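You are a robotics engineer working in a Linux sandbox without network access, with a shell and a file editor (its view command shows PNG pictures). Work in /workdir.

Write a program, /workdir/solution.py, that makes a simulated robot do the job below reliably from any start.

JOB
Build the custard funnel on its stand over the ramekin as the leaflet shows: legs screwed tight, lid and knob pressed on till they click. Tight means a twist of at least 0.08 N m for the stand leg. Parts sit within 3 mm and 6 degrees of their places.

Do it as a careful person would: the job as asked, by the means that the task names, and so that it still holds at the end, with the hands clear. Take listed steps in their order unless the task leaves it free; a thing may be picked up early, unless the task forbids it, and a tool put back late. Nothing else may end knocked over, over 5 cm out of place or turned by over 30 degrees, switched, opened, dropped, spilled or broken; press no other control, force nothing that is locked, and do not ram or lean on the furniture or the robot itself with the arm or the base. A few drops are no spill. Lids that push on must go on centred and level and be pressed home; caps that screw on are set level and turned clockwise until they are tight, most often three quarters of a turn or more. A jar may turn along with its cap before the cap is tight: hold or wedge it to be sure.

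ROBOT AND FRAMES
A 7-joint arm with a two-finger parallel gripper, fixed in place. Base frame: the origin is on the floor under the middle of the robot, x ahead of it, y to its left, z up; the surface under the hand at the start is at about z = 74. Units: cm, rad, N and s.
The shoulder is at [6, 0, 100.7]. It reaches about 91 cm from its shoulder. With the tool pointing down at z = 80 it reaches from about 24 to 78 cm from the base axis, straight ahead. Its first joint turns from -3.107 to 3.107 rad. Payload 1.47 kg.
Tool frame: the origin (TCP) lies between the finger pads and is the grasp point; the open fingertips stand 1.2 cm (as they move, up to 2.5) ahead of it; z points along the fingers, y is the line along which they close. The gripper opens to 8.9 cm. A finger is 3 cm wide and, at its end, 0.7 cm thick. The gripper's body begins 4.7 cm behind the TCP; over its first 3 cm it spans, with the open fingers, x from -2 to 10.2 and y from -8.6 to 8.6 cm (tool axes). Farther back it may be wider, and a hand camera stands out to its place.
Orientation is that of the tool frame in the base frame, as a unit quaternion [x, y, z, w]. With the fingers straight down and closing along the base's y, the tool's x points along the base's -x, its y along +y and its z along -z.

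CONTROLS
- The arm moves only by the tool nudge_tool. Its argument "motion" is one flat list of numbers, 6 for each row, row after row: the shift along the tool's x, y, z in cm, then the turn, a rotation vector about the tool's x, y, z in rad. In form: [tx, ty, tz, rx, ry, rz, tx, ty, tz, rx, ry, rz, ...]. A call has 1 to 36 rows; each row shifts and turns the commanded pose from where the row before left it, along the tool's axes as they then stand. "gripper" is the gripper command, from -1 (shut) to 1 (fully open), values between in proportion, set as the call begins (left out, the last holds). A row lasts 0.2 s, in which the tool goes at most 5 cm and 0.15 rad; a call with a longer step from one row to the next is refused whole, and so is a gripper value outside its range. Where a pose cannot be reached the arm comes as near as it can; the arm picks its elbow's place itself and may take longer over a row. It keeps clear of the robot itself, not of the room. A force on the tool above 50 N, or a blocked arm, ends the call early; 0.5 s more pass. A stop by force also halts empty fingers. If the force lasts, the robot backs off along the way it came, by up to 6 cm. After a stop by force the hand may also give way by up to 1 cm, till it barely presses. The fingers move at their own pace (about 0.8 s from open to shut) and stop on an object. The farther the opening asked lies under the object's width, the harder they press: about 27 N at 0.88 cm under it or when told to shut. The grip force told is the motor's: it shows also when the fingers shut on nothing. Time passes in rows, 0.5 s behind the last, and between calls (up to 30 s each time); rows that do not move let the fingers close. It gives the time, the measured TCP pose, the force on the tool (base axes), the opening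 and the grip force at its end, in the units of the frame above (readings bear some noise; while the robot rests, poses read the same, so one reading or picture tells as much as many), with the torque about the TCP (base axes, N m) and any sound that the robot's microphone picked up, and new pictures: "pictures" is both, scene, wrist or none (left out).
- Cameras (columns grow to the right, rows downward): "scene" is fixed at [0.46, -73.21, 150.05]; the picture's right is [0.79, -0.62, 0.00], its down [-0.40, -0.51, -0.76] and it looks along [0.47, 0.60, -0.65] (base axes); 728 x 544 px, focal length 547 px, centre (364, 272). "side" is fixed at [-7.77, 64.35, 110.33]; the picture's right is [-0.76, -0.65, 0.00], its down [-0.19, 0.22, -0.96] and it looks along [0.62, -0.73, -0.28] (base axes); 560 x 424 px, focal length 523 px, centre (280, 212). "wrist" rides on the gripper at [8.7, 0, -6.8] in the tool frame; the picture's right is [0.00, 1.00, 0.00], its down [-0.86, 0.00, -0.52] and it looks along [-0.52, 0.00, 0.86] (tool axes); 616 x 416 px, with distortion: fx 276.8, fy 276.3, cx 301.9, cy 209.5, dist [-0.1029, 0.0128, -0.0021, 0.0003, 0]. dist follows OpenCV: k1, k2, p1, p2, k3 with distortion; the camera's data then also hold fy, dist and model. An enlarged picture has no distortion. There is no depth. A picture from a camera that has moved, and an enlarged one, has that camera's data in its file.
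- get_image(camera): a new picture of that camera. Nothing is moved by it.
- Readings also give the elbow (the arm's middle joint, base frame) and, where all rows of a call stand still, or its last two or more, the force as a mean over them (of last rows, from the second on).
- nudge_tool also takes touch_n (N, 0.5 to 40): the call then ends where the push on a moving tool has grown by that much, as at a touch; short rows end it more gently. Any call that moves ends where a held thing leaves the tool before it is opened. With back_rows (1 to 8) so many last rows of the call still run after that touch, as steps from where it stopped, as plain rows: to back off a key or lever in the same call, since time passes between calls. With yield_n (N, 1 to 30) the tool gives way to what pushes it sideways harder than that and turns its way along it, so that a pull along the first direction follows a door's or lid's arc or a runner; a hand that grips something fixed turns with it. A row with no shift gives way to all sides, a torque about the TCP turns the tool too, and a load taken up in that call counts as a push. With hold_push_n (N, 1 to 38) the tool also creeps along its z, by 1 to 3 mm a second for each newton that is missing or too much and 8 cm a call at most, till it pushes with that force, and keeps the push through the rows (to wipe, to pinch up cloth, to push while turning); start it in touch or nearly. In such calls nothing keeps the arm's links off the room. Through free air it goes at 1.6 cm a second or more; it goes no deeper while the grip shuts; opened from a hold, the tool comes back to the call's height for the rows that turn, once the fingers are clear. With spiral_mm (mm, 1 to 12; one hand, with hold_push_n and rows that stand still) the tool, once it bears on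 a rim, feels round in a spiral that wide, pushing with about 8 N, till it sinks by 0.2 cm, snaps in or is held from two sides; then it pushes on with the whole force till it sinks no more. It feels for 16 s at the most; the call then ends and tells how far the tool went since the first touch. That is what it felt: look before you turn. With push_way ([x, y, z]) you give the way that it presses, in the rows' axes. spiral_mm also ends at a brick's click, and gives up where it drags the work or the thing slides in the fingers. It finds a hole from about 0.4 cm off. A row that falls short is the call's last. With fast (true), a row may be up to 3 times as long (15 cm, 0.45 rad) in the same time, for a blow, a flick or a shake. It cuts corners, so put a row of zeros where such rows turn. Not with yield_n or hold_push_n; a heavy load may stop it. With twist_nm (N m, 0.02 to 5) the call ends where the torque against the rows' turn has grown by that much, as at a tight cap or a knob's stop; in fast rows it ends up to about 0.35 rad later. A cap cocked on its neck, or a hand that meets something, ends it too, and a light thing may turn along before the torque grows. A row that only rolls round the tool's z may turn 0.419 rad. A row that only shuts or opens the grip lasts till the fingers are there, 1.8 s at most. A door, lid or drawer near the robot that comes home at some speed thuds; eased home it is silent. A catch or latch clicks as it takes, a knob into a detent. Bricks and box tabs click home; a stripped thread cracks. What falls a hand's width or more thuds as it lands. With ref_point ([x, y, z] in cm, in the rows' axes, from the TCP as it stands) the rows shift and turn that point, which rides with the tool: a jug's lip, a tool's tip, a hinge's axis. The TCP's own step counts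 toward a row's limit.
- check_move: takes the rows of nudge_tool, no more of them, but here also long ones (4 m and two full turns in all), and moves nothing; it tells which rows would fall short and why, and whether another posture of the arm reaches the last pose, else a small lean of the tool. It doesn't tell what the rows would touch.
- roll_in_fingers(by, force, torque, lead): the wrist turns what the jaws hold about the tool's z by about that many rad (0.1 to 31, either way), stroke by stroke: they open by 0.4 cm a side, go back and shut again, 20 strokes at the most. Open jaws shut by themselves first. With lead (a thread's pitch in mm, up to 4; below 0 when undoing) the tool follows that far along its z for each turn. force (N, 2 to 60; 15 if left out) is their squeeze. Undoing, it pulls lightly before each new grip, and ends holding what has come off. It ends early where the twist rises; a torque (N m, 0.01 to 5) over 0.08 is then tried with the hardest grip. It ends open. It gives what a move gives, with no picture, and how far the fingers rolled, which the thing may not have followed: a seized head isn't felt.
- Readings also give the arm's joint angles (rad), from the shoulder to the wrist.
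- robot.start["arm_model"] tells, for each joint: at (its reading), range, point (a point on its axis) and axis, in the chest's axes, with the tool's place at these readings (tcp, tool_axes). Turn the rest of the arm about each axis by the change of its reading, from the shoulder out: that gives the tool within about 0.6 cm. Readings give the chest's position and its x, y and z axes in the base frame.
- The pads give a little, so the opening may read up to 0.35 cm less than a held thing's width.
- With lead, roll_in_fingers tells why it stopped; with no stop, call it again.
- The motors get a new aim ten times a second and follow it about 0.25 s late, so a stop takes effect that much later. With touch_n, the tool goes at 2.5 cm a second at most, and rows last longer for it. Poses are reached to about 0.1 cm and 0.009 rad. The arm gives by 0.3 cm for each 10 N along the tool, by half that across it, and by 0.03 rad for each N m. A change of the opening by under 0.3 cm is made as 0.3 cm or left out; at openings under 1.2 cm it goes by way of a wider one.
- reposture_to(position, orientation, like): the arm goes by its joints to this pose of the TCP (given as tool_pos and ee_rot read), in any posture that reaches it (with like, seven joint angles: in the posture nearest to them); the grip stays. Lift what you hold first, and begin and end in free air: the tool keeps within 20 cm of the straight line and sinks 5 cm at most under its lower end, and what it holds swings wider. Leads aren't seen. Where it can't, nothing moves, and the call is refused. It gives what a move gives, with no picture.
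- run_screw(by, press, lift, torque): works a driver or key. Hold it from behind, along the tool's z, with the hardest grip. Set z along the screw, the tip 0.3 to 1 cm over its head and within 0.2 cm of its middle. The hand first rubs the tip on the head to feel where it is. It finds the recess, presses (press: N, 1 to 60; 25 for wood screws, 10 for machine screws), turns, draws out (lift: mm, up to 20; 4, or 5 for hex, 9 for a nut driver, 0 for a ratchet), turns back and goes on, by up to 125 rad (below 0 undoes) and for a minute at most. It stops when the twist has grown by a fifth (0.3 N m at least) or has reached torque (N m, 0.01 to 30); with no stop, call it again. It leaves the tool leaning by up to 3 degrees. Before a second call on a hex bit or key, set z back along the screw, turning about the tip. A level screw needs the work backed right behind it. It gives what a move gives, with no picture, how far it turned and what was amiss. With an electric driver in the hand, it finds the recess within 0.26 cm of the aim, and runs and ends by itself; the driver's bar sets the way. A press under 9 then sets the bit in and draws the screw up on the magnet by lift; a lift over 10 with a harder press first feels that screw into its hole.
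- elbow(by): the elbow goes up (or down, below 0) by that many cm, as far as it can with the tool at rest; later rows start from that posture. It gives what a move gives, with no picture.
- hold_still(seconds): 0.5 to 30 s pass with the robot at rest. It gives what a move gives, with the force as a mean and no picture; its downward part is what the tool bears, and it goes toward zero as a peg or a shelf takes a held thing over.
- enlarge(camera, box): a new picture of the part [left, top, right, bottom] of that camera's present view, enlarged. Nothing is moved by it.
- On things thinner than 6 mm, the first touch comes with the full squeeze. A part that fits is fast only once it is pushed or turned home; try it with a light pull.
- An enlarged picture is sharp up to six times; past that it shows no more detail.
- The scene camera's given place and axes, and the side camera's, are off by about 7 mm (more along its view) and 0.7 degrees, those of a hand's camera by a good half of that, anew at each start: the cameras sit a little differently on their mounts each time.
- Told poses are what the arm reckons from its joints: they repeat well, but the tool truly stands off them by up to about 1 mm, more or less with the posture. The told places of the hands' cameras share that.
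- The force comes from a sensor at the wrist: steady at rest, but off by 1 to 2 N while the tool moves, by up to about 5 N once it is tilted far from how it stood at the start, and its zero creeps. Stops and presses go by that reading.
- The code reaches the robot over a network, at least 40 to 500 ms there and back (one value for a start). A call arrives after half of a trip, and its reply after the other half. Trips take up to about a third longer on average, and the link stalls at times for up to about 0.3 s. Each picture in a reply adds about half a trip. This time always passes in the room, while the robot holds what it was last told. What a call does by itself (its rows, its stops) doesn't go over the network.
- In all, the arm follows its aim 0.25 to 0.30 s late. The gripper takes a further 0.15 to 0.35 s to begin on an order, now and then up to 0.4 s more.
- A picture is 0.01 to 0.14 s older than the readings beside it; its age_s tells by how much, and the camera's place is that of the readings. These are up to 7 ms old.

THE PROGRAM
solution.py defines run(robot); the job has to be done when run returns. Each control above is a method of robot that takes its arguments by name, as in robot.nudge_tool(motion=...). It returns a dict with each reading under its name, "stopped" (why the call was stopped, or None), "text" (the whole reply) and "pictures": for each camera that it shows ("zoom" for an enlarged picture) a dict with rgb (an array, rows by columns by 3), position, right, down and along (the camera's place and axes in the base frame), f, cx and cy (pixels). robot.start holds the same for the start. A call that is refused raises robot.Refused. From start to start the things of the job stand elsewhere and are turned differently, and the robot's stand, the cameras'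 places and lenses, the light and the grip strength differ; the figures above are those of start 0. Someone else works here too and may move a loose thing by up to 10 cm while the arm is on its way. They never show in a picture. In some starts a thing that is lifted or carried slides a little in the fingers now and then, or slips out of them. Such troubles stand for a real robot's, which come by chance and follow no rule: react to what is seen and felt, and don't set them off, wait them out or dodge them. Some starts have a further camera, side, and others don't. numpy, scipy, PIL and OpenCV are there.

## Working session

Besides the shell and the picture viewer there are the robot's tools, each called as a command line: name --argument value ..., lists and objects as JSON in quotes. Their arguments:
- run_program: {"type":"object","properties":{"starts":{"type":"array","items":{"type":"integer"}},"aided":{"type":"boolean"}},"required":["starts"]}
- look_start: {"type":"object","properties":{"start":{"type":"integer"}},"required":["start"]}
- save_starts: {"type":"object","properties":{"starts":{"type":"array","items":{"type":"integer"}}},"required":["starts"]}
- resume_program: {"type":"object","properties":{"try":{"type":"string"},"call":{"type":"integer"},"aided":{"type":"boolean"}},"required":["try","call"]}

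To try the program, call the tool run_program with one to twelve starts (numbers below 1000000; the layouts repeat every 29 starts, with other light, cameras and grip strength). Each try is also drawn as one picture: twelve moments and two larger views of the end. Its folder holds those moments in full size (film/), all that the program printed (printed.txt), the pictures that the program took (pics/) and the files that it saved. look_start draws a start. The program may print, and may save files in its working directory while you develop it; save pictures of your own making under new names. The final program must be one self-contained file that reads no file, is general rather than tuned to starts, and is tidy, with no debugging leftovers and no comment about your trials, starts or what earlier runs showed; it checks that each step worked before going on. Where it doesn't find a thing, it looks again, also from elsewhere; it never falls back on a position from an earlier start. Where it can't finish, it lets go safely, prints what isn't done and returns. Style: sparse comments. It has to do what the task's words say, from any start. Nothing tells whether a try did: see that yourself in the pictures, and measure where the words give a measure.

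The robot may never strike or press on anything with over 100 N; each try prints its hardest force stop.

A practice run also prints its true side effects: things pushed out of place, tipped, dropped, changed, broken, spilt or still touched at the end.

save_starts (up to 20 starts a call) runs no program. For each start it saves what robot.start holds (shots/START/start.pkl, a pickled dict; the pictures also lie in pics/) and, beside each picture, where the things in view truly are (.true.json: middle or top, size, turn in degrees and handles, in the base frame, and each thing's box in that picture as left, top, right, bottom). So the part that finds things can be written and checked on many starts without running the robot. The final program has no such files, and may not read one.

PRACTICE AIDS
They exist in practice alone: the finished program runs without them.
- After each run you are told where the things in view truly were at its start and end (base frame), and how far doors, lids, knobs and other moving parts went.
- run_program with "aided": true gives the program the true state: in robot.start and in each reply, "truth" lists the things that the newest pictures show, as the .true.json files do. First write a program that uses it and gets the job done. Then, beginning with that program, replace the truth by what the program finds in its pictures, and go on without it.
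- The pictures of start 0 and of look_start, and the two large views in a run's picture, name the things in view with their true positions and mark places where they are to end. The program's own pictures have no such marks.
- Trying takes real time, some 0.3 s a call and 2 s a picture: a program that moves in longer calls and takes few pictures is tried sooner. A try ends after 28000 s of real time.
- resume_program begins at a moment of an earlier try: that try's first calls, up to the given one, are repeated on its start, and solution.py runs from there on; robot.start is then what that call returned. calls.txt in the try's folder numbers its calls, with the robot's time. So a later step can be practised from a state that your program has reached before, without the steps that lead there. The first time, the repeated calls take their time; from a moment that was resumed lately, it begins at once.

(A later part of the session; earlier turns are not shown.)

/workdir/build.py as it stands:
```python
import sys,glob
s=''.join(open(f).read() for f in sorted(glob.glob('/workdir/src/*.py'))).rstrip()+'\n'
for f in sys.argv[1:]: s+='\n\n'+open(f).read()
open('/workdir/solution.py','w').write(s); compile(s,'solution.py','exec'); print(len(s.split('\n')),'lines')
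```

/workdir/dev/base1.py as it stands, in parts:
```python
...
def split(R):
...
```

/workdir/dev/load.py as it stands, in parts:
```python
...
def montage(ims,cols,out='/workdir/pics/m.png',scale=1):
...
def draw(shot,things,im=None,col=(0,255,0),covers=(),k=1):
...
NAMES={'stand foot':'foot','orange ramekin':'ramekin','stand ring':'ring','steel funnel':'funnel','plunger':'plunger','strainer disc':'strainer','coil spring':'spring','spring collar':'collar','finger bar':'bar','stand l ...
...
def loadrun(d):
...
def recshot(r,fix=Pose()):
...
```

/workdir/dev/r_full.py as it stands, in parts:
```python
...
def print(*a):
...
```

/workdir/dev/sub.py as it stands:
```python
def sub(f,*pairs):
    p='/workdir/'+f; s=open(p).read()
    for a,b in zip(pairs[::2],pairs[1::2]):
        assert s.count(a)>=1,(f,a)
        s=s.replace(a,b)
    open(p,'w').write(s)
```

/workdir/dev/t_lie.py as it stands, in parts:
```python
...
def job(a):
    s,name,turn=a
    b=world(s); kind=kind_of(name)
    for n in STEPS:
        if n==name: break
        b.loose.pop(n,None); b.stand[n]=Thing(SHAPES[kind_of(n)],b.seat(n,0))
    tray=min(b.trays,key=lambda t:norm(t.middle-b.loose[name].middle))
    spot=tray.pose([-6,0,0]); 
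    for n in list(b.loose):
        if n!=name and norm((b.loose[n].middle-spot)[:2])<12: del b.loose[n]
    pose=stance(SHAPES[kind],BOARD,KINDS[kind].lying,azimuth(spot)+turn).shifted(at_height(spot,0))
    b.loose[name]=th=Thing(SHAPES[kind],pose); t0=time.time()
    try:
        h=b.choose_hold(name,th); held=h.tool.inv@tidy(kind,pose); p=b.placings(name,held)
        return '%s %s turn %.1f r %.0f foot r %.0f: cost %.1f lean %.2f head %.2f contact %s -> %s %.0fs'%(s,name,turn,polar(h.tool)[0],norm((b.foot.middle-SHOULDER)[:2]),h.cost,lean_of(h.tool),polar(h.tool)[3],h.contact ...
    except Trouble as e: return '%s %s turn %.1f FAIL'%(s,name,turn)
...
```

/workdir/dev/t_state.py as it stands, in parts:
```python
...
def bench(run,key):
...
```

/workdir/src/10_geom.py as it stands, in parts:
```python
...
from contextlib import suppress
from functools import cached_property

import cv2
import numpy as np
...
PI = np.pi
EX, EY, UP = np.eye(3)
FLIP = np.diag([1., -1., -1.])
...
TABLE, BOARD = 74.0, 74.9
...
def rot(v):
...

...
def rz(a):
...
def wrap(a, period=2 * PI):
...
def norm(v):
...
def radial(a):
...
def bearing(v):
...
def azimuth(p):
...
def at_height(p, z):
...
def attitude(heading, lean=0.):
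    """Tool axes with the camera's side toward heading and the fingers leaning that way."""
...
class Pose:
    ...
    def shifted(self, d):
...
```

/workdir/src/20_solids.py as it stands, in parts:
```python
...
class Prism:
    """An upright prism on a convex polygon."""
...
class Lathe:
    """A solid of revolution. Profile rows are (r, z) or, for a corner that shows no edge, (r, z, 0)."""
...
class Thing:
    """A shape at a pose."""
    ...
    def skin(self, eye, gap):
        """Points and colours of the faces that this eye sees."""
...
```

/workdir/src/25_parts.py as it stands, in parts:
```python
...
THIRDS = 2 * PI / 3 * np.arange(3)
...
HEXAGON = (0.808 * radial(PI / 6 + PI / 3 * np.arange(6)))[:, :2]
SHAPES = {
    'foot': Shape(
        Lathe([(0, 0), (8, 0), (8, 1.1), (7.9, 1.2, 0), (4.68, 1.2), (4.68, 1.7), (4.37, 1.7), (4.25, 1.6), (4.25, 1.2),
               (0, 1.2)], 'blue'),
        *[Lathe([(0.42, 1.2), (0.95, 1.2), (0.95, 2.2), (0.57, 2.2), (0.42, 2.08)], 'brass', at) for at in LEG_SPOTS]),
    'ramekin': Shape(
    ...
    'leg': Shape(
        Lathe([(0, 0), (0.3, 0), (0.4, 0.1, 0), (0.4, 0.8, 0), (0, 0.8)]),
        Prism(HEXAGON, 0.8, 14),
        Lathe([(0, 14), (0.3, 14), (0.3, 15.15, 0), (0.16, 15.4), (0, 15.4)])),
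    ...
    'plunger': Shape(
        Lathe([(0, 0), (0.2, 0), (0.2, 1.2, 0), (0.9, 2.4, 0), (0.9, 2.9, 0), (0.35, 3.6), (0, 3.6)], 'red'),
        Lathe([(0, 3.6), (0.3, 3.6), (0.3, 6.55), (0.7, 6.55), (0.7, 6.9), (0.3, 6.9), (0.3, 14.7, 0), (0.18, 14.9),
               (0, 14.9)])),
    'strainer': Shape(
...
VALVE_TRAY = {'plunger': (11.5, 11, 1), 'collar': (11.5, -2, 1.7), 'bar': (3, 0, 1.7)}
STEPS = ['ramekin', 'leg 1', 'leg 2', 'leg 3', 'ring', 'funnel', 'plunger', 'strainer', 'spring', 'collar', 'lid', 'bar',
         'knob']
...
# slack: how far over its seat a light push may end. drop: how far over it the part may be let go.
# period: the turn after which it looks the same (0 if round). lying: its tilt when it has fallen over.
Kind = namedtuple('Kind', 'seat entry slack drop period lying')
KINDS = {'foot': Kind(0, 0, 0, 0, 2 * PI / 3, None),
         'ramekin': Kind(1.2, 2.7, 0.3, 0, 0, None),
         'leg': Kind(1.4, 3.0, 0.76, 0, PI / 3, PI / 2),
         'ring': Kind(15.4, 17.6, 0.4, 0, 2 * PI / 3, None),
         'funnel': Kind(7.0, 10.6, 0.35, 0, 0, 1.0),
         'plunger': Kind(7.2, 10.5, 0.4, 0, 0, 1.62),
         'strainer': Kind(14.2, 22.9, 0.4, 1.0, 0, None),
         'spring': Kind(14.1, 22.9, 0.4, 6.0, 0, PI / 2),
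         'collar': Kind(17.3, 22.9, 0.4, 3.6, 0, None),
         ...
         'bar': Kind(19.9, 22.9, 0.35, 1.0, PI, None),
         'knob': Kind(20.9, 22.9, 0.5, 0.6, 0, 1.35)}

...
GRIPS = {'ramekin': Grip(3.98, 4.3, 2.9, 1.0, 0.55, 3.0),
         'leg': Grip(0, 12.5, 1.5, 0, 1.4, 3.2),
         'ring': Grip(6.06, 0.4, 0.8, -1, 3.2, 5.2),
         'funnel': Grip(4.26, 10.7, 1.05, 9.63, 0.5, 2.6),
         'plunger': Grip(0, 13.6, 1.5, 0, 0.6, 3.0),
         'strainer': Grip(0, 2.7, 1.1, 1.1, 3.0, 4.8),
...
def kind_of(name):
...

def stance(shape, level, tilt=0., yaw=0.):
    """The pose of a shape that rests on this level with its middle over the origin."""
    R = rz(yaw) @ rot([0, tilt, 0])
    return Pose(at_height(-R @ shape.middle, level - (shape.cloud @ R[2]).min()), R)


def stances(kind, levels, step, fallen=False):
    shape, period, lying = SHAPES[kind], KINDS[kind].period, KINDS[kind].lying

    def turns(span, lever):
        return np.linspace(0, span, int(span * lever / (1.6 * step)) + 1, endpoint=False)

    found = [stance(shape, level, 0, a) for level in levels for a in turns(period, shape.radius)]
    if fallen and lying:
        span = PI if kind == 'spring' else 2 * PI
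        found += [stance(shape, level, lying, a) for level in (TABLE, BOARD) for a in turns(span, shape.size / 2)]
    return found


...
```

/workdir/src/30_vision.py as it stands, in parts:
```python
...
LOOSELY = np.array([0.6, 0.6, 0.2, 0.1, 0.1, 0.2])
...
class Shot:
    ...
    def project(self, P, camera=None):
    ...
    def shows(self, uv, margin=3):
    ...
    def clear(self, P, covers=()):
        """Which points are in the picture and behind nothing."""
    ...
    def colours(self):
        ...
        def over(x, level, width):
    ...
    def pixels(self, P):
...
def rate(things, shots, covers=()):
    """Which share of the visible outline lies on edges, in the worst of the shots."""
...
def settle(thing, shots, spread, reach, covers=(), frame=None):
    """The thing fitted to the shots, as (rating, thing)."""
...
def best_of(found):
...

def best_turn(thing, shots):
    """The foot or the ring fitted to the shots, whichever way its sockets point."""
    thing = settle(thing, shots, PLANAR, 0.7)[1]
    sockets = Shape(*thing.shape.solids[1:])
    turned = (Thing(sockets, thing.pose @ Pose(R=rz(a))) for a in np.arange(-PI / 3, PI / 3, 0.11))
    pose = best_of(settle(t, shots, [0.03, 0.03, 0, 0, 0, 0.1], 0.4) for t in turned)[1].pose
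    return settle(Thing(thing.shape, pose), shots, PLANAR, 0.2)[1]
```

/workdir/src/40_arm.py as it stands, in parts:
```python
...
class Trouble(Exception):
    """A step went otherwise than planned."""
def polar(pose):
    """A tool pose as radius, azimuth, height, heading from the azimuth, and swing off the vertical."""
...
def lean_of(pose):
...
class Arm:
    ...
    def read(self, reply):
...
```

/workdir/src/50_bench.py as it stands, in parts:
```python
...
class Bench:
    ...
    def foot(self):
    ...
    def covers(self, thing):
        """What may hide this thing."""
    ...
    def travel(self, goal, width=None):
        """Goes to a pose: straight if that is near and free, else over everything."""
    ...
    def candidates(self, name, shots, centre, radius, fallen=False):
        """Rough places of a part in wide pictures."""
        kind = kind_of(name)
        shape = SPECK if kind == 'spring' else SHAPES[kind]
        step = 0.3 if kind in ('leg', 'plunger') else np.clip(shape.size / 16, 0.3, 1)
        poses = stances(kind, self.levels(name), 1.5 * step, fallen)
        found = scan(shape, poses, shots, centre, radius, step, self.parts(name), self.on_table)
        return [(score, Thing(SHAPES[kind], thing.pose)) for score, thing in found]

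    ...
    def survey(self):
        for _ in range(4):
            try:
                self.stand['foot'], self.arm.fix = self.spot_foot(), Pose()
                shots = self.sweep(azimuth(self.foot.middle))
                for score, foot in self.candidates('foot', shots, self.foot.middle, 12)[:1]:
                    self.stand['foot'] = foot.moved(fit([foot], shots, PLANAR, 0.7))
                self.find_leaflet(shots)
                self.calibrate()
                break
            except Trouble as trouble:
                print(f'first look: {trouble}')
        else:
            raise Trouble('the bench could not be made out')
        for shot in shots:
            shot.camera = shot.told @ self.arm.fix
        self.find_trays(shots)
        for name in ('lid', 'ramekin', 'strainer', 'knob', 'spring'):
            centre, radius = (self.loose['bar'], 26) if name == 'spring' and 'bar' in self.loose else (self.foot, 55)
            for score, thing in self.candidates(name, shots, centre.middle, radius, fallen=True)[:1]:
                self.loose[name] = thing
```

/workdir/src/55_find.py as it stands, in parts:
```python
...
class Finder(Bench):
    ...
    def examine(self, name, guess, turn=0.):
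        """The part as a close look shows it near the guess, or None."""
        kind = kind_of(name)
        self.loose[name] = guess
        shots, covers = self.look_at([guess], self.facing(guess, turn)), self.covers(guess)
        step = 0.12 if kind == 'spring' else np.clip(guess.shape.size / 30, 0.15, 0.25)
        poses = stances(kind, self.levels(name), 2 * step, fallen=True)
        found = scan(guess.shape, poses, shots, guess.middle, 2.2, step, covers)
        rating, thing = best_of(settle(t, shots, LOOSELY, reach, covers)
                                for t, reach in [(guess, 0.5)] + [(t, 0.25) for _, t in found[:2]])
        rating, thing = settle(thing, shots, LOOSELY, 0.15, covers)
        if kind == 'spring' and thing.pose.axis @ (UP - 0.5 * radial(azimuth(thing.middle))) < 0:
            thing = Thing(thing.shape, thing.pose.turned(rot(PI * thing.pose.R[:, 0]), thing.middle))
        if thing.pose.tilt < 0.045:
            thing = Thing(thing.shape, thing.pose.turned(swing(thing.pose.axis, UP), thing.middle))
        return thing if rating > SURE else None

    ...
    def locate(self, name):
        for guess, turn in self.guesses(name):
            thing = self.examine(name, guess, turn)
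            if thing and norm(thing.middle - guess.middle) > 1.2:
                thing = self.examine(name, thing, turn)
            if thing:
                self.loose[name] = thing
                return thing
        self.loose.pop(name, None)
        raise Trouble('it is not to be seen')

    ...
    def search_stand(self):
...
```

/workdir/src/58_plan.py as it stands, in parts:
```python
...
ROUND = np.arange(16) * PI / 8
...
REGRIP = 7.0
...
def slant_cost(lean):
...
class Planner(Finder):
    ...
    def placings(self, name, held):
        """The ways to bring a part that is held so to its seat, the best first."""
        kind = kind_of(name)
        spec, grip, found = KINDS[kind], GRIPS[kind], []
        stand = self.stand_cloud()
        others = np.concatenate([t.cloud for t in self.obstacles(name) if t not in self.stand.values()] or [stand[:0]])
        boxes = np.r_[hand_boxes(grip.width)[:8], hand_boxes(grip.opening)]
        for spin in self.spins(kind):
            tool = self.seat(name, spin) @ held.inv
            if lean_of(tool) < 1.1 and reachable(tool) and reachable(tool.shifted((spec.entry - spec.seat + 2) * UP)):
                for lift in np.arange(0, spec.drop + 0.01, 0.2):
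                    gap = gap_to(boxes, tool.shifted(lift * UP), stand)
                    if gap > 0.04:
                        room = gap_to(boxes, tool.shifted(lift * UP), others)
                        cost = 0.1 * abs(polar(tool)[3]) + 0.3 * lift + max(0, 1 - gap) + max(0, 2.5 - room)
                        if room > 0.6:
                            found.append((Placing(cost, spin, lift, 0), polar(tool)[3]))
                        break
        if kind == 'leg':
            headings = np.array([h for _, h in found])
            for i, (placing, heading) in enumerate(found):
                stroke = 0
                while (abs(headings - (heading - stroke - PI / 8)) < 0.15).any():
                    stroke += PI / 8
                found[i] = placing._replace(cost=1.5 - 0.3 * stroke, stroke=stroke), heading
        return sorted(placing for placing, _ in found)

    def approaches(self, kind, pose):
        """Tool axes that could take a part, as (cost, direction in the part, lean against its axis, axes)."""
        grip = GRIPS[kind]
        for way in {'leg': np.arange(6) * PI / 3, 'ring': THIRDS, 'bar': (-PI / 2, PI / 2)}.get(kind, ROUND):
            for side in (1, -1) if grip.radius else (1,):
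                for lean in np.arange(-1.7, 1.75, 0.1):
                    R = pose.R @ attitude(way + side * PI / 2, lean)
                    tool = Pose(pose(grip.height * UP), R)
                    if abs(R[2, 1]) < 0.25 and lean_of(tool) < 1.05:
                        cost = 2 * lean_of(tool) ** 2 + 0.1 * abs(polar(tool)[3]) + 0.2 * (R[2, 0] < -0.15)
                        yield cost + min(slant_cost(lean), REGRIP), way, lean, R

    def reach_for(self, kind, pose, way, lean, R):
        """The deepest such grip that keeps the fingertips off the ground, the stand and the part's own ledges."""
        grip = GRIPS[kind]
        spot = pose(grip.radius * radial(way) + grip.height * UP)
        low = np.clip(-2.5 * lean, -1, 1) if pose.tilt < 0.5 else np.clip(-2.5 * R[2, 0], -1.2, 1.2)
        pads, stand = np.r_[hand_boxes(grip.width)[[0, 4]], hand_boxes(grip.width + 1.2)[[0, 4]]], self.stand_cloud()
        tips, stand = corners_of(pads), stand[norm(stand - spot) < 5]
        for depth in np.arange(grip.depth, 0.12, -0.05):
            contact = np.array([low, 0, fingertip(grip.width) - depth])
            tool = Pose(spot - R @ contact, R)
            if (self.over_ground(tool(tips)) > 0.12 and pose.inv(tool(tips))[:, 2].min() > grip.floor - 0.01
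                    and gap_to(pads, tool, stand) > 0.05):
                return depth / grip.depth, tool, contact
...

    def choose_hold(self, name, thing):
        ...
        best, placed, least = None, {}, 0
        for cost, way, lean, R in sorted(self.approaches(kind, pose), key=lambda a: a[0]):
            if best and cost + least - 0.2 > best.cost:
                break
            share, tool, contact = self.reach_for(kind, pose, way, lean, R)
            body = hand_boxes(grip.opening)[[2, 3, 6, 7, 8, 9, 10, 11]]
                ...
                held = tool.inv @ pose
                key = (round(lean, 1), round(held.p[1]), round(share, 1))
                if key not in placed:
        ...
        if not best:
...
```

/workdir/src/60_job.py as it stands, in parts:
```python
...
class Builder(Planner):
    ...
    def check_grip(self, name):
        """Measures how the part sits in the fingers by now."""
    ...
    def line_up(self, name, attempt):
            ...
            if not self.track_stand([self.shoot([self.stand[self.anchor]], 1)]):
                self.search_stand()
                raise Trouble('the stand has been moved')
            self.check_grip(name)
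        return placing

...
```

View /workdir/pics/m.png

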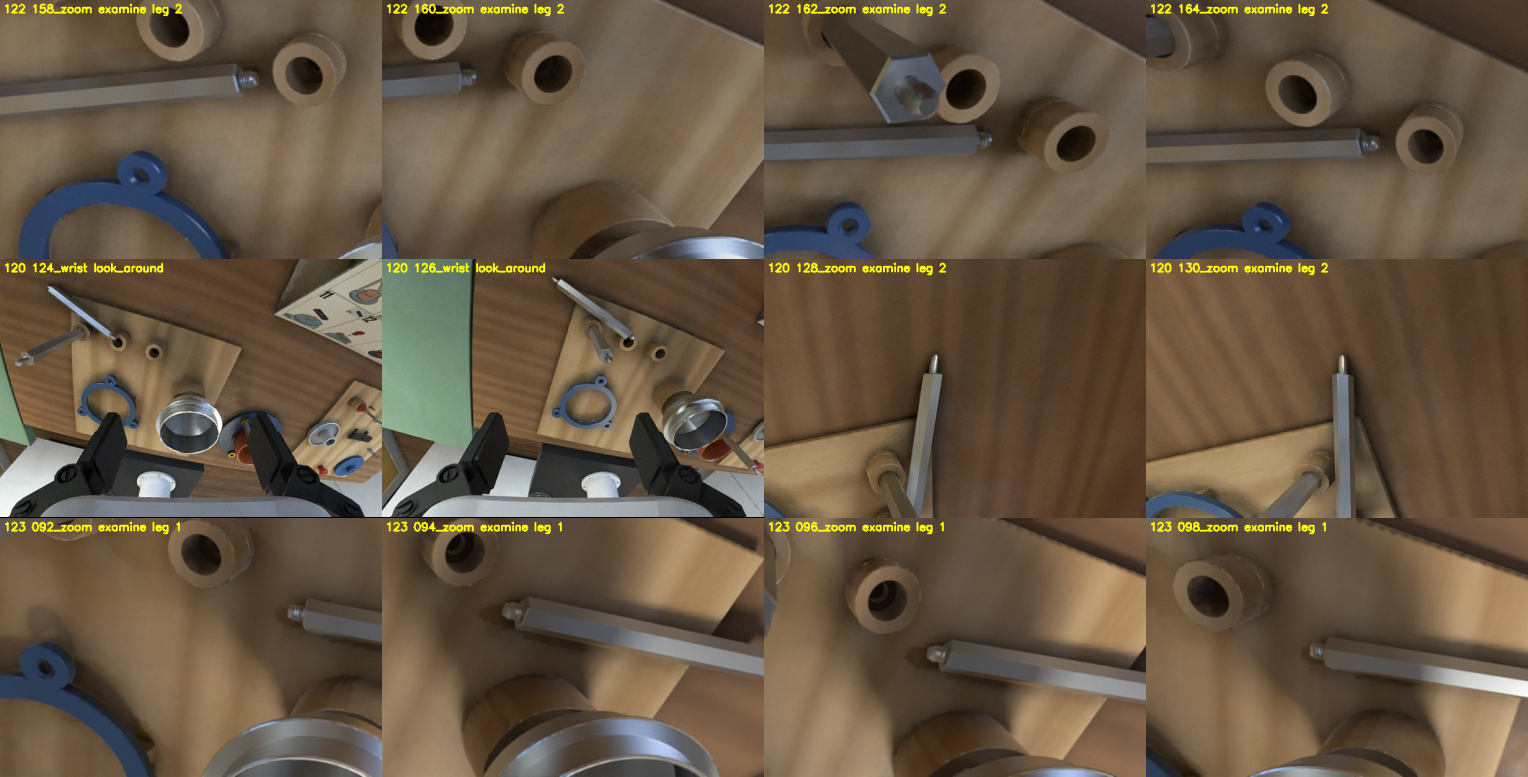

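```bash
cd /workdir && cp -r src /tmp/src_023 && cat > /tmp/e.py <<'EOF'
exec(open('dev/sub.py').read())
sub('src/25_parts.py',
"""        Lathe([(0, 0), (0.3, 0), (0.4, 0.1, 0), (0.4, 0.8, 0), (0, 0.8)]),
        Prism(HEXAGON, 0.8, 14),""",
"""        Lathe([(0, 0), (0.3, 0), (0.4, 0.1, 0), (0.4, 0.8, 0), (0, 0.8)]),
        Prism(HEXAGON, 0.8, 14, 'speck'),""",
"""(0.18, 14.9),
               (0, 14.9)])),""","""(0.18, 14.9),
               (0, 14.9)], 'speck')),""",
"lying: its tilt when it has fallen over.","lying: its tilts when it has fallen over.",
", None),",", ()),",
"PI / 3, PI / 2),","PI / 3, (PI / 2, 1.35, 1.8)),",
"0, 0, 1.0),","0, 0, (1.15,)),",
"0, 0, 1.62),","0, 0, (1.62, 1.4, 1.8)),",
"6.0, 0, PI / 2),","6.0, 0, (PI / 2,)),",
"0.6, 0, 1.35)}","0.6, 0, (1.35,))}",
"""    if fallen and lying:
        span = PI if kind == 'spring' else 2 * PI
        found += [stance(shape, level, lying, a) for level in (TABLE, BOARD) for a in turns(span, shape.size / 2)]
""",
"""    for tilt in lying if fallen else ():
        span = PI if kind == 'spring' else 2 * PI
        found += [stance(shape, level, tilt, a) for level in (TABLE, BOARD) for a in turns(span, shape.size / 2)]
""",
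"""STEPS = [""","""RODS = ('leg', 'plunger')
STEPS = [""")
sub('src/50_bench.py',"kind in ('leg', 'plunger')","kind in RODS")
sub('src/30_vision.py',
'''def best_turn(''',
'''def best_slide(thing, shots, covers):
    """A lying rod where its ends agree best with the shots, either way round."""
    poses = (thing.pose @ Pose(d * UP, R) for R, start in ((np.eye(3), 0), (FLIP, thing.shape.size))
             for d in start + np.arange(-8, 8, 0.15))
    return best_of((rate([t], shots, covers), t) for t in (Thing(thing.shape, pose) for pose in poses))[1]


def best_turn(''')
sub('src/55_find.py',
"""        rating, thing = settle(thing, shots, LOOSELY, 0.15, covers)
""",
"""        if kind in RODS and thing.pose.tilt > 0.5:
            thing = best_slide(settle(thing, shots, LOOSELY, 0.3, covers)[1], shots, covers)
        rating, thing = settle(thing, shots, LOOSELY, 0.15, covers)
""",
"""            thing = self.examine(name, guess, turn)
            if thing and norm(thing.middle - guess.middle) > 1.2:
                thing = self.examine(name, thing, turn)
            if thing:
                self.loose[name] = thing
                return thing
""",
"""            for _ in range(4):
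                thing = self.examine(name, guess, turn)
                if not thing:
                    break
                if norm(thing.middle - guess.middle) < 1.2:
                    self.loose[name] = thing
                    return thing
                guess = thing
""")
EOF
python3 /tmp/e.py; python3 build.py
cat > dev/t_rod.py <<'EOF'
exec(open('/workdir/dev/t_state.py').read().split("if __name__")[0])
def off(run,key,name,ids,guess):
    b=bench(run,key); d=pickle.load(open(f'/workdir/runs/{run}/states.pkl','rb'))[key]; fix=Pose(d['fix'][0],rot(d['fix'][1]))
    R=[r for r in loadrun(run) if int(r['id'].split('_')[0]) in ids]; shots=[recshot(r,fix) for r in R]
    tr=[(t['centre'],t['tilt'],t['yaw']) for t in R[0]['truth'] if NAMES.get(t['name'])==kind_of(name) and t['tilt']>20]
    t0=time.time()
    if R[0]['id'].endswith('wrist'):
        b.loose.pop(name); c=b.candidates(name,shots,np.array(guess),14,fallen=True)[:3]
        for s,t in c: print(run,ids,'cand %.2f'%s,t.middle,'%.0f'%np.degrees(t.pose.tilt),t.pose.axis,tr,'%.1fs'%(time.time()-t0))
        return shots,[t for s,t in c[:2]]
    b.look_at=lambda *a,**k: shots; b.facing=lambda *a: None
    g=Thing(SHAPES[kind_of(name)],stance(SHAPES[kind_of(name)],BOARD).shifted(at_height(guess,0)))
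    t=b.examine(name,g)
    print(run,ids,t and ('%.2f'%rate([t],shots,b.covers(g)),t.middle,'%.0f'%np.degrees(t.pose.tilt),t.pose.axis),tr,'%.1fs'%(time.time()-t0))
    return shots,[t] if t else []
if __name__=='__main__':
  ims=[]
  for a in [('024_start122','leg 2','leg 2',(158,160),(51,13.4,75)),('024_start122','leg 2','leg 2',(162,164),(49.7,15.8,75)),
          ('024_start120','leg 2','leg 2',(124,126),(50.6,13,75)),('024_start120','leg 2','leg 2',(128,130),(55,23.5,75)),
          ('024_start123','leg 1','leg 1',(92,94),(50,16.6,75)),('024_start123','leg 1','leg 1',(96,98),(49.4,14.5,75)),
          ('024_start117','plunger','plunger',(339,341),(56,34.6,75)),('024_start117','plunger','plunger',(352,354),(61,28.3,75))]:
    shots,ts=off(*a); ims.append(draw(shots[1],ts))
  montage(ims,4,scale=0.62)
EOF
python3 dev/t_rod.py
```

```text
1593 lines
024_start122 (158, 160) ('0.63', array([47.612, 21.411, 76.062]), '86', array([-0.366,  0.928,  0.062])) [([47.4, 21.4, 75.6], 90, -157.0)] 5.5s
024_start122 (162, 164) ('0.64', array([47.536, 21.617, 75.873]), '93', array([-0.394,  0.918, -0.045])) [([47.4, 21.4, 75.6], 90, -157.0)] 5.8s
024_start120 (124, 126) cand 0.44 [53.6   20.7   76.113] 103 [ 0.352  0.908 -0.227] [([54.0, 20.9, 76.6], 107, 28.0)] 83.0s
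024_start120 (124, 126) cand 0.38 [55.3 24.6 75.6] 90 [0.446 0.895 0.   ] [([54.0, 20.9, 76.6], 107, 28.0)] 83.0s
024_start120 (124, 126) cand 0.34 [52.7   16.9   77.094] 77 [-0.267 -0.938  0.219] [([54.0, 20.9, 76.6], 107, 28.0)] 83.0s
024_start120 (128, 130) ('0.71', array([54.091, 20.769, 76.712]), '107', array([ 0.281,  0.913, -0.296])) [([54.0, 20.9, 76.6], 107, 28.0)] 4.8s
024_start123 (92, 94) ('0.67', array([50.684,  8.002, 75.999]), '87', array([ 0.181, -0.982,  0.061])) [([50.7, 8.0, 75.6], 90, 10.0)] 5.4s
024_start123 (96, 98) ('0.63', array([50.575,  7.977, 75.41 ]), '92', array([ 0.16 , -0.986, -0.037])) [([50.7, 8.0, 75.6], 90, 10.0)] 4.9sTraceback (most recent call last):
  File "/workdir/dev/t_rod.py", line 22, in <module>
    shots,ts=off(*a); ims.append(draw(shots[1],ts))
             ~~~^^^^
  File "/workdir/dev/t_rod.py", line 5, in off
    tr=[(t['centre'],t['tilt'],t['yaw']) for t in R[0]['truth'] if NAMES.get(t['name'])==kind_of(name) and t['tilt']>20]
                                                  ~^^^
IndexError: list index out of range
```

```bash
cd /workdir && cat > /tmp/e.py <<'EOF'
exec(open('dev/sub.py').read())
sub('src/50_bench.py',"step = 0.3 if kind in RODS","step = 0.45 if kind in RODS")
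sub('src/55_find.py',
"""        self.loose[name] = guess
        shots, covers""",
"""        self.loose[name] = guess
        if kind in RODS and guess.pose.tilt > 0.5:
            turn = wrap(bearing(guess.pose.axis) - azimuth(guess.middle), PI)
        shots, covers""")
sub('dev/t_rod.py',"(339,341)","(340,342)","(352,354)","(353,355)")
EOF
python3 /tmp/e.py; python3 build.py; python3 dev/t_rod.py
```

```text
1595 lines
024_start122 (158, 160) ('0.63', array([47.612, 21.411, 76.062]), '86', array([-0.366,  0.928,  0.062])) [([47.4, 21.4, 75.6], 90, -157.0)] 4.7s
024_start122 (162, 164) ('0.64', array([47.536, 21.617, 75.873]), '93', array([-0.394,  0.918, -0.045])) [([47.4, 21.4, 75.6], 90, -157.0)] 5.3s
024_start120 (124, 126) cand 0.57 [54.2   21.    77.013] 103 [ 0.301  0.926 -0.227] [([54.0, 20.9, 76.6], 107, 28.0)] 32.9s
024_start120 (124, 126) cand 0.44 [52.85  18.3   77.094] 77 [-0.366 -0.905  0.219] [([54.0, 20.9, 76.6], 107, 28.0)] 32.9s
024_start120 (124, 126) cand 0.36 [55.9   25.05  76.194] 77 [-0.366 -0.905  0.219] [([54.0, 20.9, 76.6], 107, 28.0)] 32.9s
024_start120 (128, 130) ('0.71', array([54.091, 20.769, 76.712]), '107', array([ 0.281,  0.913, -0.296])) [([54.0, 20.9, 76.6], 107, 28.0)] 5.1s
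024_start123 (92, 94) ('0.67', array([50.684,  8.002, 75.999]), '87', array([ 0.181, -0.982,  0.061])) [([50.7, 8.0, 75.6], 90, 10.0)] 5.8s
024_start123 (96, 98) ('0.63', array([50.575,  7.977, 75.41 ]), '92', array([ 0.16 , -0.986, -0.037])) [([50.7, 8.0, 75.6], 90, 10.0)] 5.7s
024_start117 (340, 342) cand 0.39 [58.7   31.    75.868] 103 [ 0.638 -0.736 -0.227] [([61.2, 28.4, 75.6], 93, 46.0)] 3.3s
024_start117 (340, 342) cand 0.22 [53.75  34.15  74.672] 93 [ 0.654  0.755 -0.049] [([61.2, 28.4, 75.6], 93, 46.0)] 3.3s
024_start117 (340, 342) cand 0.19 [56.    36.4   74.672] 93 [ 0.654  0.755 -0.049] [([61.2, 28.4, 75.6], 93, 46.0)] 3.3s
024_start117 (353, 355) ('0.35', array([67.524, 21.701, 75.406]), '85', array([-0.685,  0.724,  0.079])) [([61.2, 28.4, 75.6], 93, 46.0)] 5.9s
```

```bash
cd /workdir && python3 - <<'EOF'
exec(open('/workdir/dev/t_rod.py').read().split("if __name__=='__main__':\n  ims")[0])
shots,ts=off('024_start117','plunger','plunger',(353,355),(61,28.3,75))
R=rz(np.radians(46-90))@rot([0,1.62,0]); t=Thing(SHAPES['plunger'],Pose(np.array([61.2,28.4,75.6])-R@SHAPES['plunger'].middle,R))
r,t=settle(t,shots,LOOSELY,0.3); print(r,t.middle,[rate([t],[s]) for s in shots])
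montage([s.rgb for s in shots]+[draw(s,[t]) for s in shots],2)
EOF
```

```text
024_start117 (353, 355) ('0.35', array([67.524, 21.701, 75.406]), '85', array([-0.685,  0.724,  0.079])) [([61.2, 28.4, 75.6], 93, 46.0)] 5.7s
0.3625536134048621 [61.151 28.388 75.614] [np.float64(0.45464666503289203), np.float64(0.3625536134048621)]
```

View /workdir/pics/m.png

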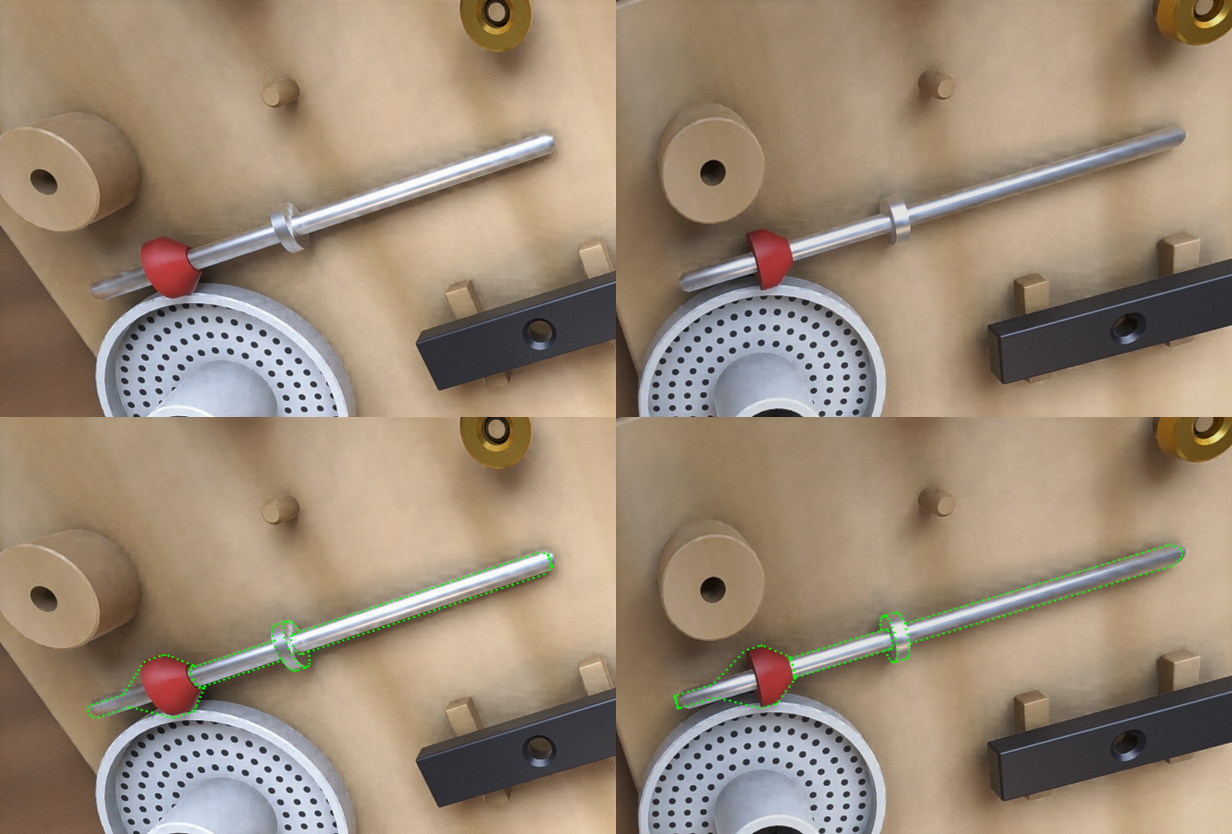

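```bash
cd /workdir && cat > /tmp/e.py <<'EOF'
exec(open('dev/sub.py').read())
sub('src/25_parts.py',
"""        Lathe([(0, 0), (0.2, 0), (0.2, 1.2, 0), (0.9, 2.4, 0), (0.9, 2.9, 0), (0.35, 3.6), (0, 3.6)], 'red'),
        Lathe([(0, 3.6), (0.3, 3.6), (0.3, 6.55), (0.7, 6.55), (0.7, 6.9), (0.3, 6.9), (0.3, 14.7, 0), (0.18, 14.9),
               (0, 14.9)], 'speck')),""",
"""        Lathe([(0, 2.35), (0.95, 2.35), (0.9, 2.8, 0), (0.42, 3.6), (0, 3.6)], 'red'),
        Lathe([(0, 0), (0.18, 0), (0.3, 0.2, 0), (0.3, 6.55), (0.7, 6.55), (0.7, 6.9), (0.3, 6.9), (0.3, 14.7, 0),
               (0.18, 14.9), (0, 14.9)], 'speck')),""")
EOF
python3 /tmp/e.py; python3 - <<'EOF'
exec(open('/workdir/dev/t_rod.py').read().split("if __name__=='__main__':\n  ims")[0])
run='024_start117'; d=pickle.load(open(f'/workdir/runs/{run}/states.pkl','rb'))['plunger']; fix=Pose(d['fix'][0],rot(d['fix'][1]))
shots=[recshot(r,fix) for r in loadrun(run) if int(r['id'].split('_')[0]) in (353,355,348,350)]
R=rz(np.radians(46-90))@rot([0,1.62,0]); t=Thing(SHAPES['plunger'],Pose(np.array([61.2,28.4,75.6])-R@SHAPES['plunger'].middle,R))
r,t=settle(t,shots,LOOSELY,0.3); print(r,t.middle,[rate([t],[s]) for s in shots])
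ims=[]
for s in shots[2:]:
    im=draw(s,[t],k=3); u,v=(s.project(t.pose([0,0,3.6]))*3).astype(int); ims.append(im[max(0,v-220):v+160,max(0,u-370):u+400])
    u,v=(s.project(t.pose([0,0,11.6]))*3).astype(int); ims.append(im[max(0,v-220):v+160,max(0,u-370):u+400])
montage(ims,2)
EOF
```

```text
0.3255065626798642 [61.135 28.282 75.528] [np.float64(0.47035911578165757), np.float64(0.3739687998788162), np.float64(0.3255065626798642), np.float64(0.3750379402197624)]
```

View /workdir/pics/m.png

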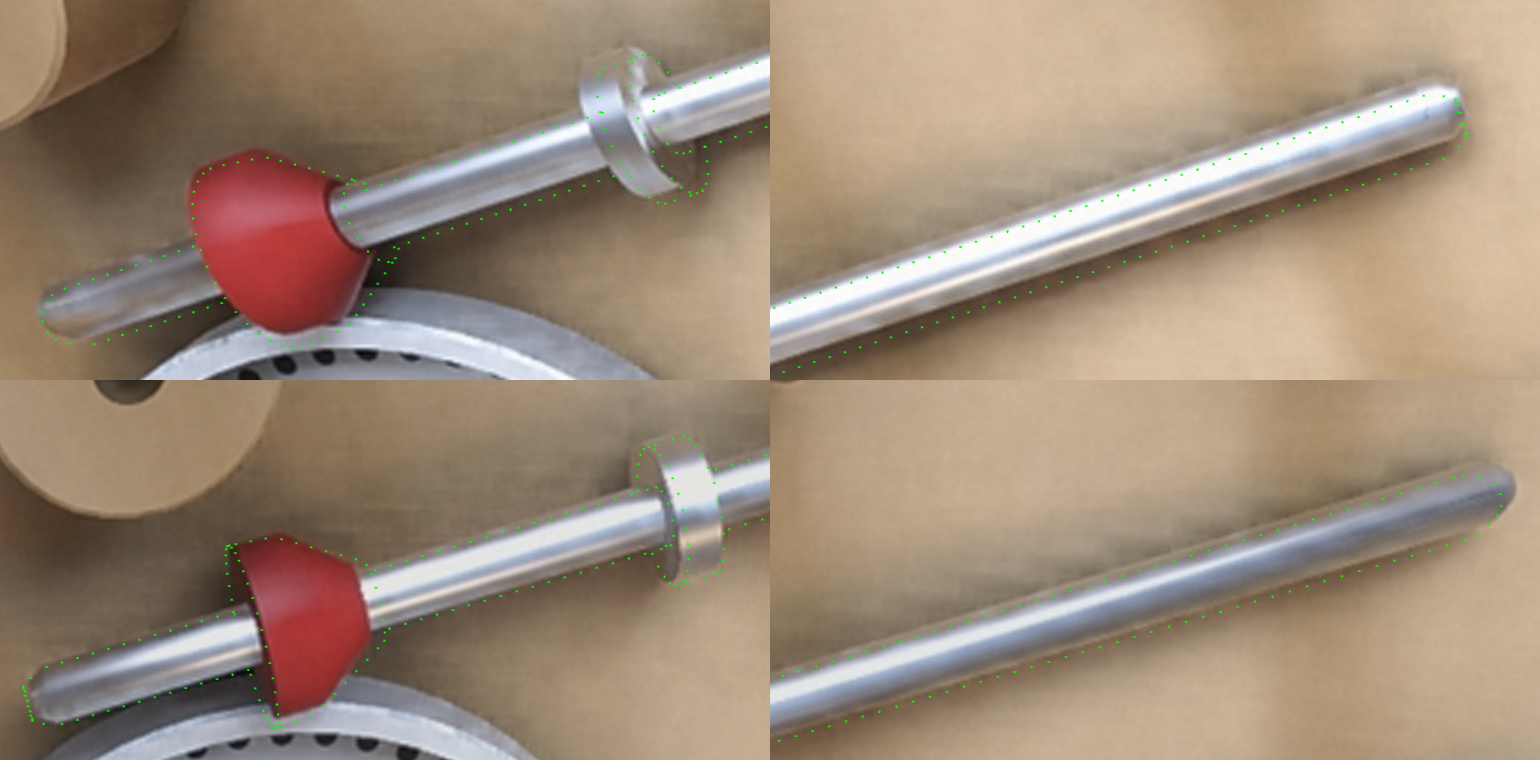

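```bash
cd /workdir && cat > /tmp/e.py <<'EOF'
exec(open('dev/sub.py').read())
sub('src/25_parts.py',"Lathe([(0, 2.35), (0.95, 2.35), (0.9, 2.8, 0), (0.42, 3.6), (0, 3.6)], 'red')","Lathe([(0, 2.4), (0.86, 2.4), (0.92, 2.85, 0), (0.36, 3.55), (0, 3.55)], 'red')")
sub('src/30_vision.py',
'''def best_slide(thing, shots, covers):
    """A lying rod where its ends agree best with the shots, either way round."""
    poses = (thing.pose @ Pose(d * UP, R) for R, start in ((np.eye(3), 0), (FLIP, thing.shape.size))
             for d in start + np.arange(-8, 8, 0.15))
    return best_of((rate([t], shots, covers), t) for t in (Thing(thing.shape, pose) for pose in poses))[1]
''',
'''def best_slide(thing, shots, covers):
    """A lying rod where its ends agree best with the shots, either way round."""
    slid = [Thing(thing.shape, thing.pose @ Pose(d * UP, R)) for R, start in ((np.eye(3), 0), (FLIP, thing.shape.size))
            for d in start + np.arange(-8, 8, 0.15)]
    in_view = [np.mean([shot.shows(shot.project(t.cloud)) for shot in shots]) for t in slid]
    return best_of((rate([t], shots, covers) * share ** 0.5, t) for t, share in zip(slid, in_view))[1]


def tint(thing, shots, covers):
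    """Which share of the thing's faces shows their colour, in the best of the shots."""
    shares = []
    for shot in shots:
        P, colour = thing.skin(shot.camera.p, 0.3)
        seen = shot.clear(P, covers)
        shares.append(shot.colours[(colour[seen], *shot.pixels(P[seen]))].sum() / (seen.sum() + 1))
    return max(shares)
''')
sub('dev/t_rod.py',"t.middle,'%.0f'%np.degrees(t.pose.tilt),t.pose.axis),tr,'%.1fs'%(time.time()-t0))\n    return shots,[t]","'tint %.2f'%tint(t,shots,[]),t.middle,'%.0f'%np.degrees(t.pose.tilt),t.pose.axis),tr,'%.1fs'%(time.time()-t0))\n    return shots,[t]",
"('024_start120','leg 2','leg 2',(124,126),(50.6,13,75)),","('024_start120','leg 2','leg 2',(132,134),(56.3,16.8,75)),('024_start126','leg 1','leg 1',FALSE,(60.2,15,75)),",
"('024_start117','plunger','plunger',(340,342),(56,34.6,75))","('024_start117','plunger','plunger',(344,346),(57.6,32,75))",
"  ims=[]\n","  ims=[]; R=loadrun('024_start126'); k=[i for i,r in enumerate(R) if r['cam']=='scene'][-1]; FALSE=[int(r['id'][:3]) for r in R[k+5:k+7]]\n")
EOF
python3 /tmp/e.py; python3 build.py; python3 dev/t_rod.py
```

```text
1606 lines
024_start122 (158, 160) ('0.63', 'tint 0.44', array([47.612, 21.411, 76.062]), '86', array([-0.366,  0.928,  0.062])) [([47.4, 21.4, 75.6], 90, -157.0)] 5.7s
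024_start122 (162, 164) ('0.58', 'tint 0.27', array([48.716, 18.857, 75.995]), '86', array([ 0.399, -0.915,  0.064])) [([47.4, 21.4, 75.6], 90, -157.0)] 5.8s
024_start120 (132, 134) ('0.25', 'tint 0.27', array([54.415, 20.734, 75.424]), '107', array([ 0.281,  0.912, -0.297])) [([54.0, 20.9, 76.6], 107, 28.0)] 5.1s
024_start126 [95, 97] ('0.29', 'tint 0.02', array([60.328, 13.254, 74.877]), '90', array([ 0.045, -0.999, -0.002])) [([53.0, 9.1, 83.5], 34, -91.0)] 5.0s
024_start120 (128, 130) ('0.71', 'tint 0.37', array([54.091, 20.769, 76.712]), '107', array([ 0.281,  0.913, -0.296])) [([54.0, 20.9, 76.6], 107, 28.0)] 4.6s
024_start123 (92, 94) ('0.67', 'tint 0.44', array([50.684,  8.002, 75.999]), '87', array([ 0.181, -0.982,  0.061])) [([50.7, 8.0, 75.6], 90, 10.0)] 5.2s
024_start123 (96, 98) ('0.63', 'tint 0.34', array([50.575,  7.977, 75.41 ]), '92', array([ 0.16 , -0.986, -0.037])) [([50.7, 8.0, 75.6], 90, 10.0)] 5.3s
024_start117 (344, 346) ('0.43', 'tint 0.76', array([61.16 , 28.376, 75.635]), '93', array([ 0.692, -0.72 , -0.058])) [([61.2, 28.4, 75.6], 93, 46.0)] 4.9s
024_start117 (353, 355) ('0.40', 'tint 0.70', array([61.163, 28.37 , 75.61 ]), '93', array([ 0.687, -0.724, -0.058])) [([61.2, 28.4, 75.6], 93, 46.0)] 5.2s
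```

```bash
cd /workdir && cat > /tmp/e.py <<'EOF'
exec(open('dev/sub.py').read())
sub('src/25_parts.py',
'''def stance(''','''def is_fallen_rod(kind, pose):
    return kind in RODS and pose.tilt > 0.5


def stance(''')
sub('src/55_find.py',
"if kind in RODS and guess.pose.tilt > 0.5:","if is_fallen_rod(kind, guess.pose):",
"""        if kind in RODS and thing.pose.tilt > 0.5:
            thing = best_slide(settle(thing, shots, LOOSELY, 0.3, covers)[1], shots, covers)
""",
"""        if is_fallen_rod(kind, thing.pose):
            thing = best_slide(settle(thing, shots, LOOSELY, 0.3, covers)[1], shots, covers)
            if tint(thing, shots, covers) < 0.12:
                return None
""")
sub('src/58_plan.py',
"lean_of(tool) < 1.1 and","lean_of(tool) < 1.3 and",
'''        """Tool axes that could take a part, as (cost, direction in the part, lean against its axis, axes)."""
        grip = GRIPS[kind]
        for way in {'leg': np.arange(6) * PI / 3, 'ring': THIRDS, 'bar': (-PI / 2, PI / 2)}.get(kind, ROUND):
            for side in (1, -1) if grip.radius else (1,):
                for lean in np.arange(-1.7, 1.75, 0.1):
                    R = pose.R @ attitude(way + side * PI / 2, lean)
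                    tool = Pose(pose(grip.height * UP), R)
                    if abs(R[2, 1]) < 0.25 and lean_of(tool) < 1.05:
                        cost = 2 * lean_of(tool) ** 2 + 0.1 * abs(polar(tool)[3]) + 0.2 * (R[2, 0] < -0.15)
                        yield cost + min(slant_cost(lean), REGRIP), way, lean, R

    def reach_for(self, kind, pose, way, lean, R):
        """The deepest such grip that keeps the fingertips off the ground, the stand and the part's own ledges."""
        grip = GRIPS[kind]
        spot = pose(grip.radius * radial(way) + grip.height * UP)
''',
'''        """Ways to take a part, as (cost, lean against its axis, the spot on it with the tool's axes)."""
        grip = GRIPS[kind]
        ways = {'leg': np.arange(6) * PI / 3, 'ring': THIRDS, 'bar': (-PI / 2, PI / 2)}.get(kind, ROUND)
        lower = (0, 2, 4.5, 7) if is_fallen_rod(kind, pose) else (0,)
        for way, side, lean, down in product(ways, (1, -1) if grip.radius else (1,), np.arange(-1.7, 1.75, 0.1), lower):
            spot = pose @ Pose(grip.radius * radial(way) + (grip.height - down) * UP, attitude(way + side * PI / 2, lean))
            if abs(spot.R[2, 1]) < 0.25 and lean_of(spot) < 1.05:
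                cost = 2 * lean_of(spot) ** 2 + 0.1 * abs(polar(spot)[3]) + 0.2 * (spot.R[2, 0] < -0.15) + 0.1 * down
                yield cost + min(slant_cost(lean), REGRIP), lean, spot

    def reach_for(self, kind, pose, lean, spot):
        """The deepest such grip that keeps the fingertips off the ground, the stand and the part's own ledges."""
        grip, R = GRIPS[kind], spot.R
''',
"stand[norm(stand - spot) < 5]","stand[norm(stand - spot.p) < 5]",
"tool = Pose(spot - R @ contact, R)","tool = Pose(spot(-contact), R)",
"for cost, way, lean, R in sorted(","for cost, lean, spot in sorted(",
"self.reach_for(kind, pose, way, lean, R)","self.reach_for(kind, pose, lean, spot)",
"key = (round(lean, 1), round(held.p[1]), round(share, 1))","key = (round(lean, 1), round(held.p[1]), round(norm(held.p)), round(share, 1))")
sub('src/10_geom.py',"from functools import cached_property\n","from functools import cached_property\nfrom itertools import product\n")
sub('src/60_job.py',
"""                self.search_stand()
                raise Trouble('the stand has been moved')
            self.check_grip(name)
""",
"""                here, was = self.arm.tool, self.foot.middle
                self.search_stand()
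                if height == low or norm(self.foot.middle - was) > 0.5:
                    raise Trouble('the stand has been moved')
                self.travel(here)
            self.check_grip(name)
""")
EOF
python3 /tmp/e.py; python3 build.py; sed -i 's/KINDS\[kind\].lying,/KINDS[kind].lying[0],/; s/Pool(8)/Pool(2)/' dev/t_lie.py; export OMP_NUM_THREADS=1; for k in plunger 'leg 2' funnel; do timeout 180 python3 dev/t_lie.py "$k" 0 5; done
```

```text
1614 lines
0 plunger turn 0.0 r 38 foot r 43: cost 9.3 lean 0.42 head 0.00 contact [1.019 0.    2.112] -> REGRIP 1s
0 plunger turn 1.6 r 39 foot r 43: cost 7.0 lean 0.92 head -1.71 contact [-1.2    0.     2.362] -> (array([0.832, 3.142, 0.   , 0.   ]), '0.70') 3s
0 plunger turn 3.1 r 34 foot r 43: cost 5.4 lean 0.82 head -0.00 contact [-1.2    0.     2.362] -> (array([0.913, 2.356, 0.   , 0.   ]), '0.80') 1s
0 plunger turn -1.6 r 39 foot r 43: cost 8.2 lean 0.02 head -1.41 contact [0.05  0.    2.362] -> REGRIP 2s
5 plunger turn 0.0 r 49 foot r 34: cost 8.2 lean 0.02 head 0.00 contact [0.05  0.    2.262] -> REGRIP 1s
5 plunger turn 1.6 r 45 foot r 34: cost 5.4 lean 0.92 head -1.69 contact [-1.2    0.     2.362] -> (array([0.812, 3.142, 0.   , 0.   ]), '0.70') 2s
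5 plunger turn 3.1 r 40 foot r 34: cost 5.3 lean 0.92 head -0.00 contact [-1.2    0.     2.362] -> (array([0.812, 3.142, 0.   , 0.   ]), '0.70') 2s
5 plunger turn -1.6 r 45 foot r 34: cost 5.4 lean 0.92 head 1.69 contact [-1.2    0.     2.362] -> (array([0.812, 3.142, 0.   , 0.   ]), '0.70') 2s
0 leg 2 turn 0.0 r 36 foot r 43: cost 6.9 lean 0.47 head 0.00 contact [1.134 0.    2.088] -> (array([1.5  , 5.498, 0.   , 0.   ]), '1.10') 1s
0 leg 2 turn 1.6 r 39 foot r 43: cost 6.1 lean 0.87 head -1.53 contact [-1.2    0.     2.038] -> (array([1.382, 5.89 , 0.   , 0.393]), '0.70') 4s
0 leg 2 turn 3.1 r 33 foot r 43: cost 4.8 lean 0.87 head -0.00 contact [-1.2    0.     2.038] -> (array([1.029, 2.749, 0.   , 1.571]), '0.70') 1s
0 leg 2 turn -1.6 FAIL
5 leg 2 turn 0.0 r 50 foot r 34: cost 6.2 lean 0.47 head 0.00 contact [1.134 0.    2.088] -> (array([1.5  , 2.356, 0.   , 0.   ]), '1.10') 1s
5 leg 2 turn 1.6 r 45 foot r 34: cost 5.7 lean 0.67 head -1.64 contact [-1.2    0.     2.038] -> (array([1.382, 4.32 , 0.   , 0.393]), '0.90') 3s
5 leg 2 turn 3.1 r 39 foot r 34: cost 5.0 lean 0.97 head -0.00 contact [-1.2    0.     1.988] -> (array([1.264, 2.749, 0.   , 0.785]), '0.60') 2s
5 leg 2 turn -1.6 r 45 foot r 34: cost 5.2 lean 0.97 head 1.70 contact [-1.2    0.     1.988] -> (array([1.264, 2.749, 0.   , 0.785]), '0.60') 3s
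0 funnel turn 0.0 r 44 foot r 43: cost 3.5 lean 0.95 head -0.10 contact [1.2   0.    2.007] -> (array([0.596, 5.89 , 0.   , 0.   ]), '0.20') 1s
0 funnel turn 1.6 r 43 foot r 43: cost 3.4 lean 0.95 head -1.70 contact [-1.2    0.     2.007] -> (array([0.566, 2.749, 0.   , 0.   ]), '0.20') 1s
0 funnel turn 3.1 FAIL
0 funnel turn -1.6 r 43 foot r 43: cost 3.4 lean 0.95 head 1.70 contact [-1.2    0.     2.007] -> (array([0.573, 2.749, 0.   , 0.   ]), '0.20') 1s
5 funnel turn 0.0 FAIL
5 funnel turn 1.6 r 41 foot r 34: cost 4.6 lean 0.85 head -1.71 contact [-1.2    0.     2.257] -> (array([0.57 , 3.142, 0.   , 0.   ]), '0.30') 1s
5 funnel turn 3.1 r 40 foot r 34: cost 3.2 lean 0.95 head -0.11 contact [-1.2    0.     2.007] -> (array([0.57 , 3.534, 0.   , 0.   ]), '0.20') 1s
5 funnel turn -1.6 r 41 foot r 34: cost 3.4 lean 0.95 head 1.71 contact [-1.2    0.     2.007] -> (array([0.57 , 3.534, 0.   , 0.   ]), '0.20') 1s
```

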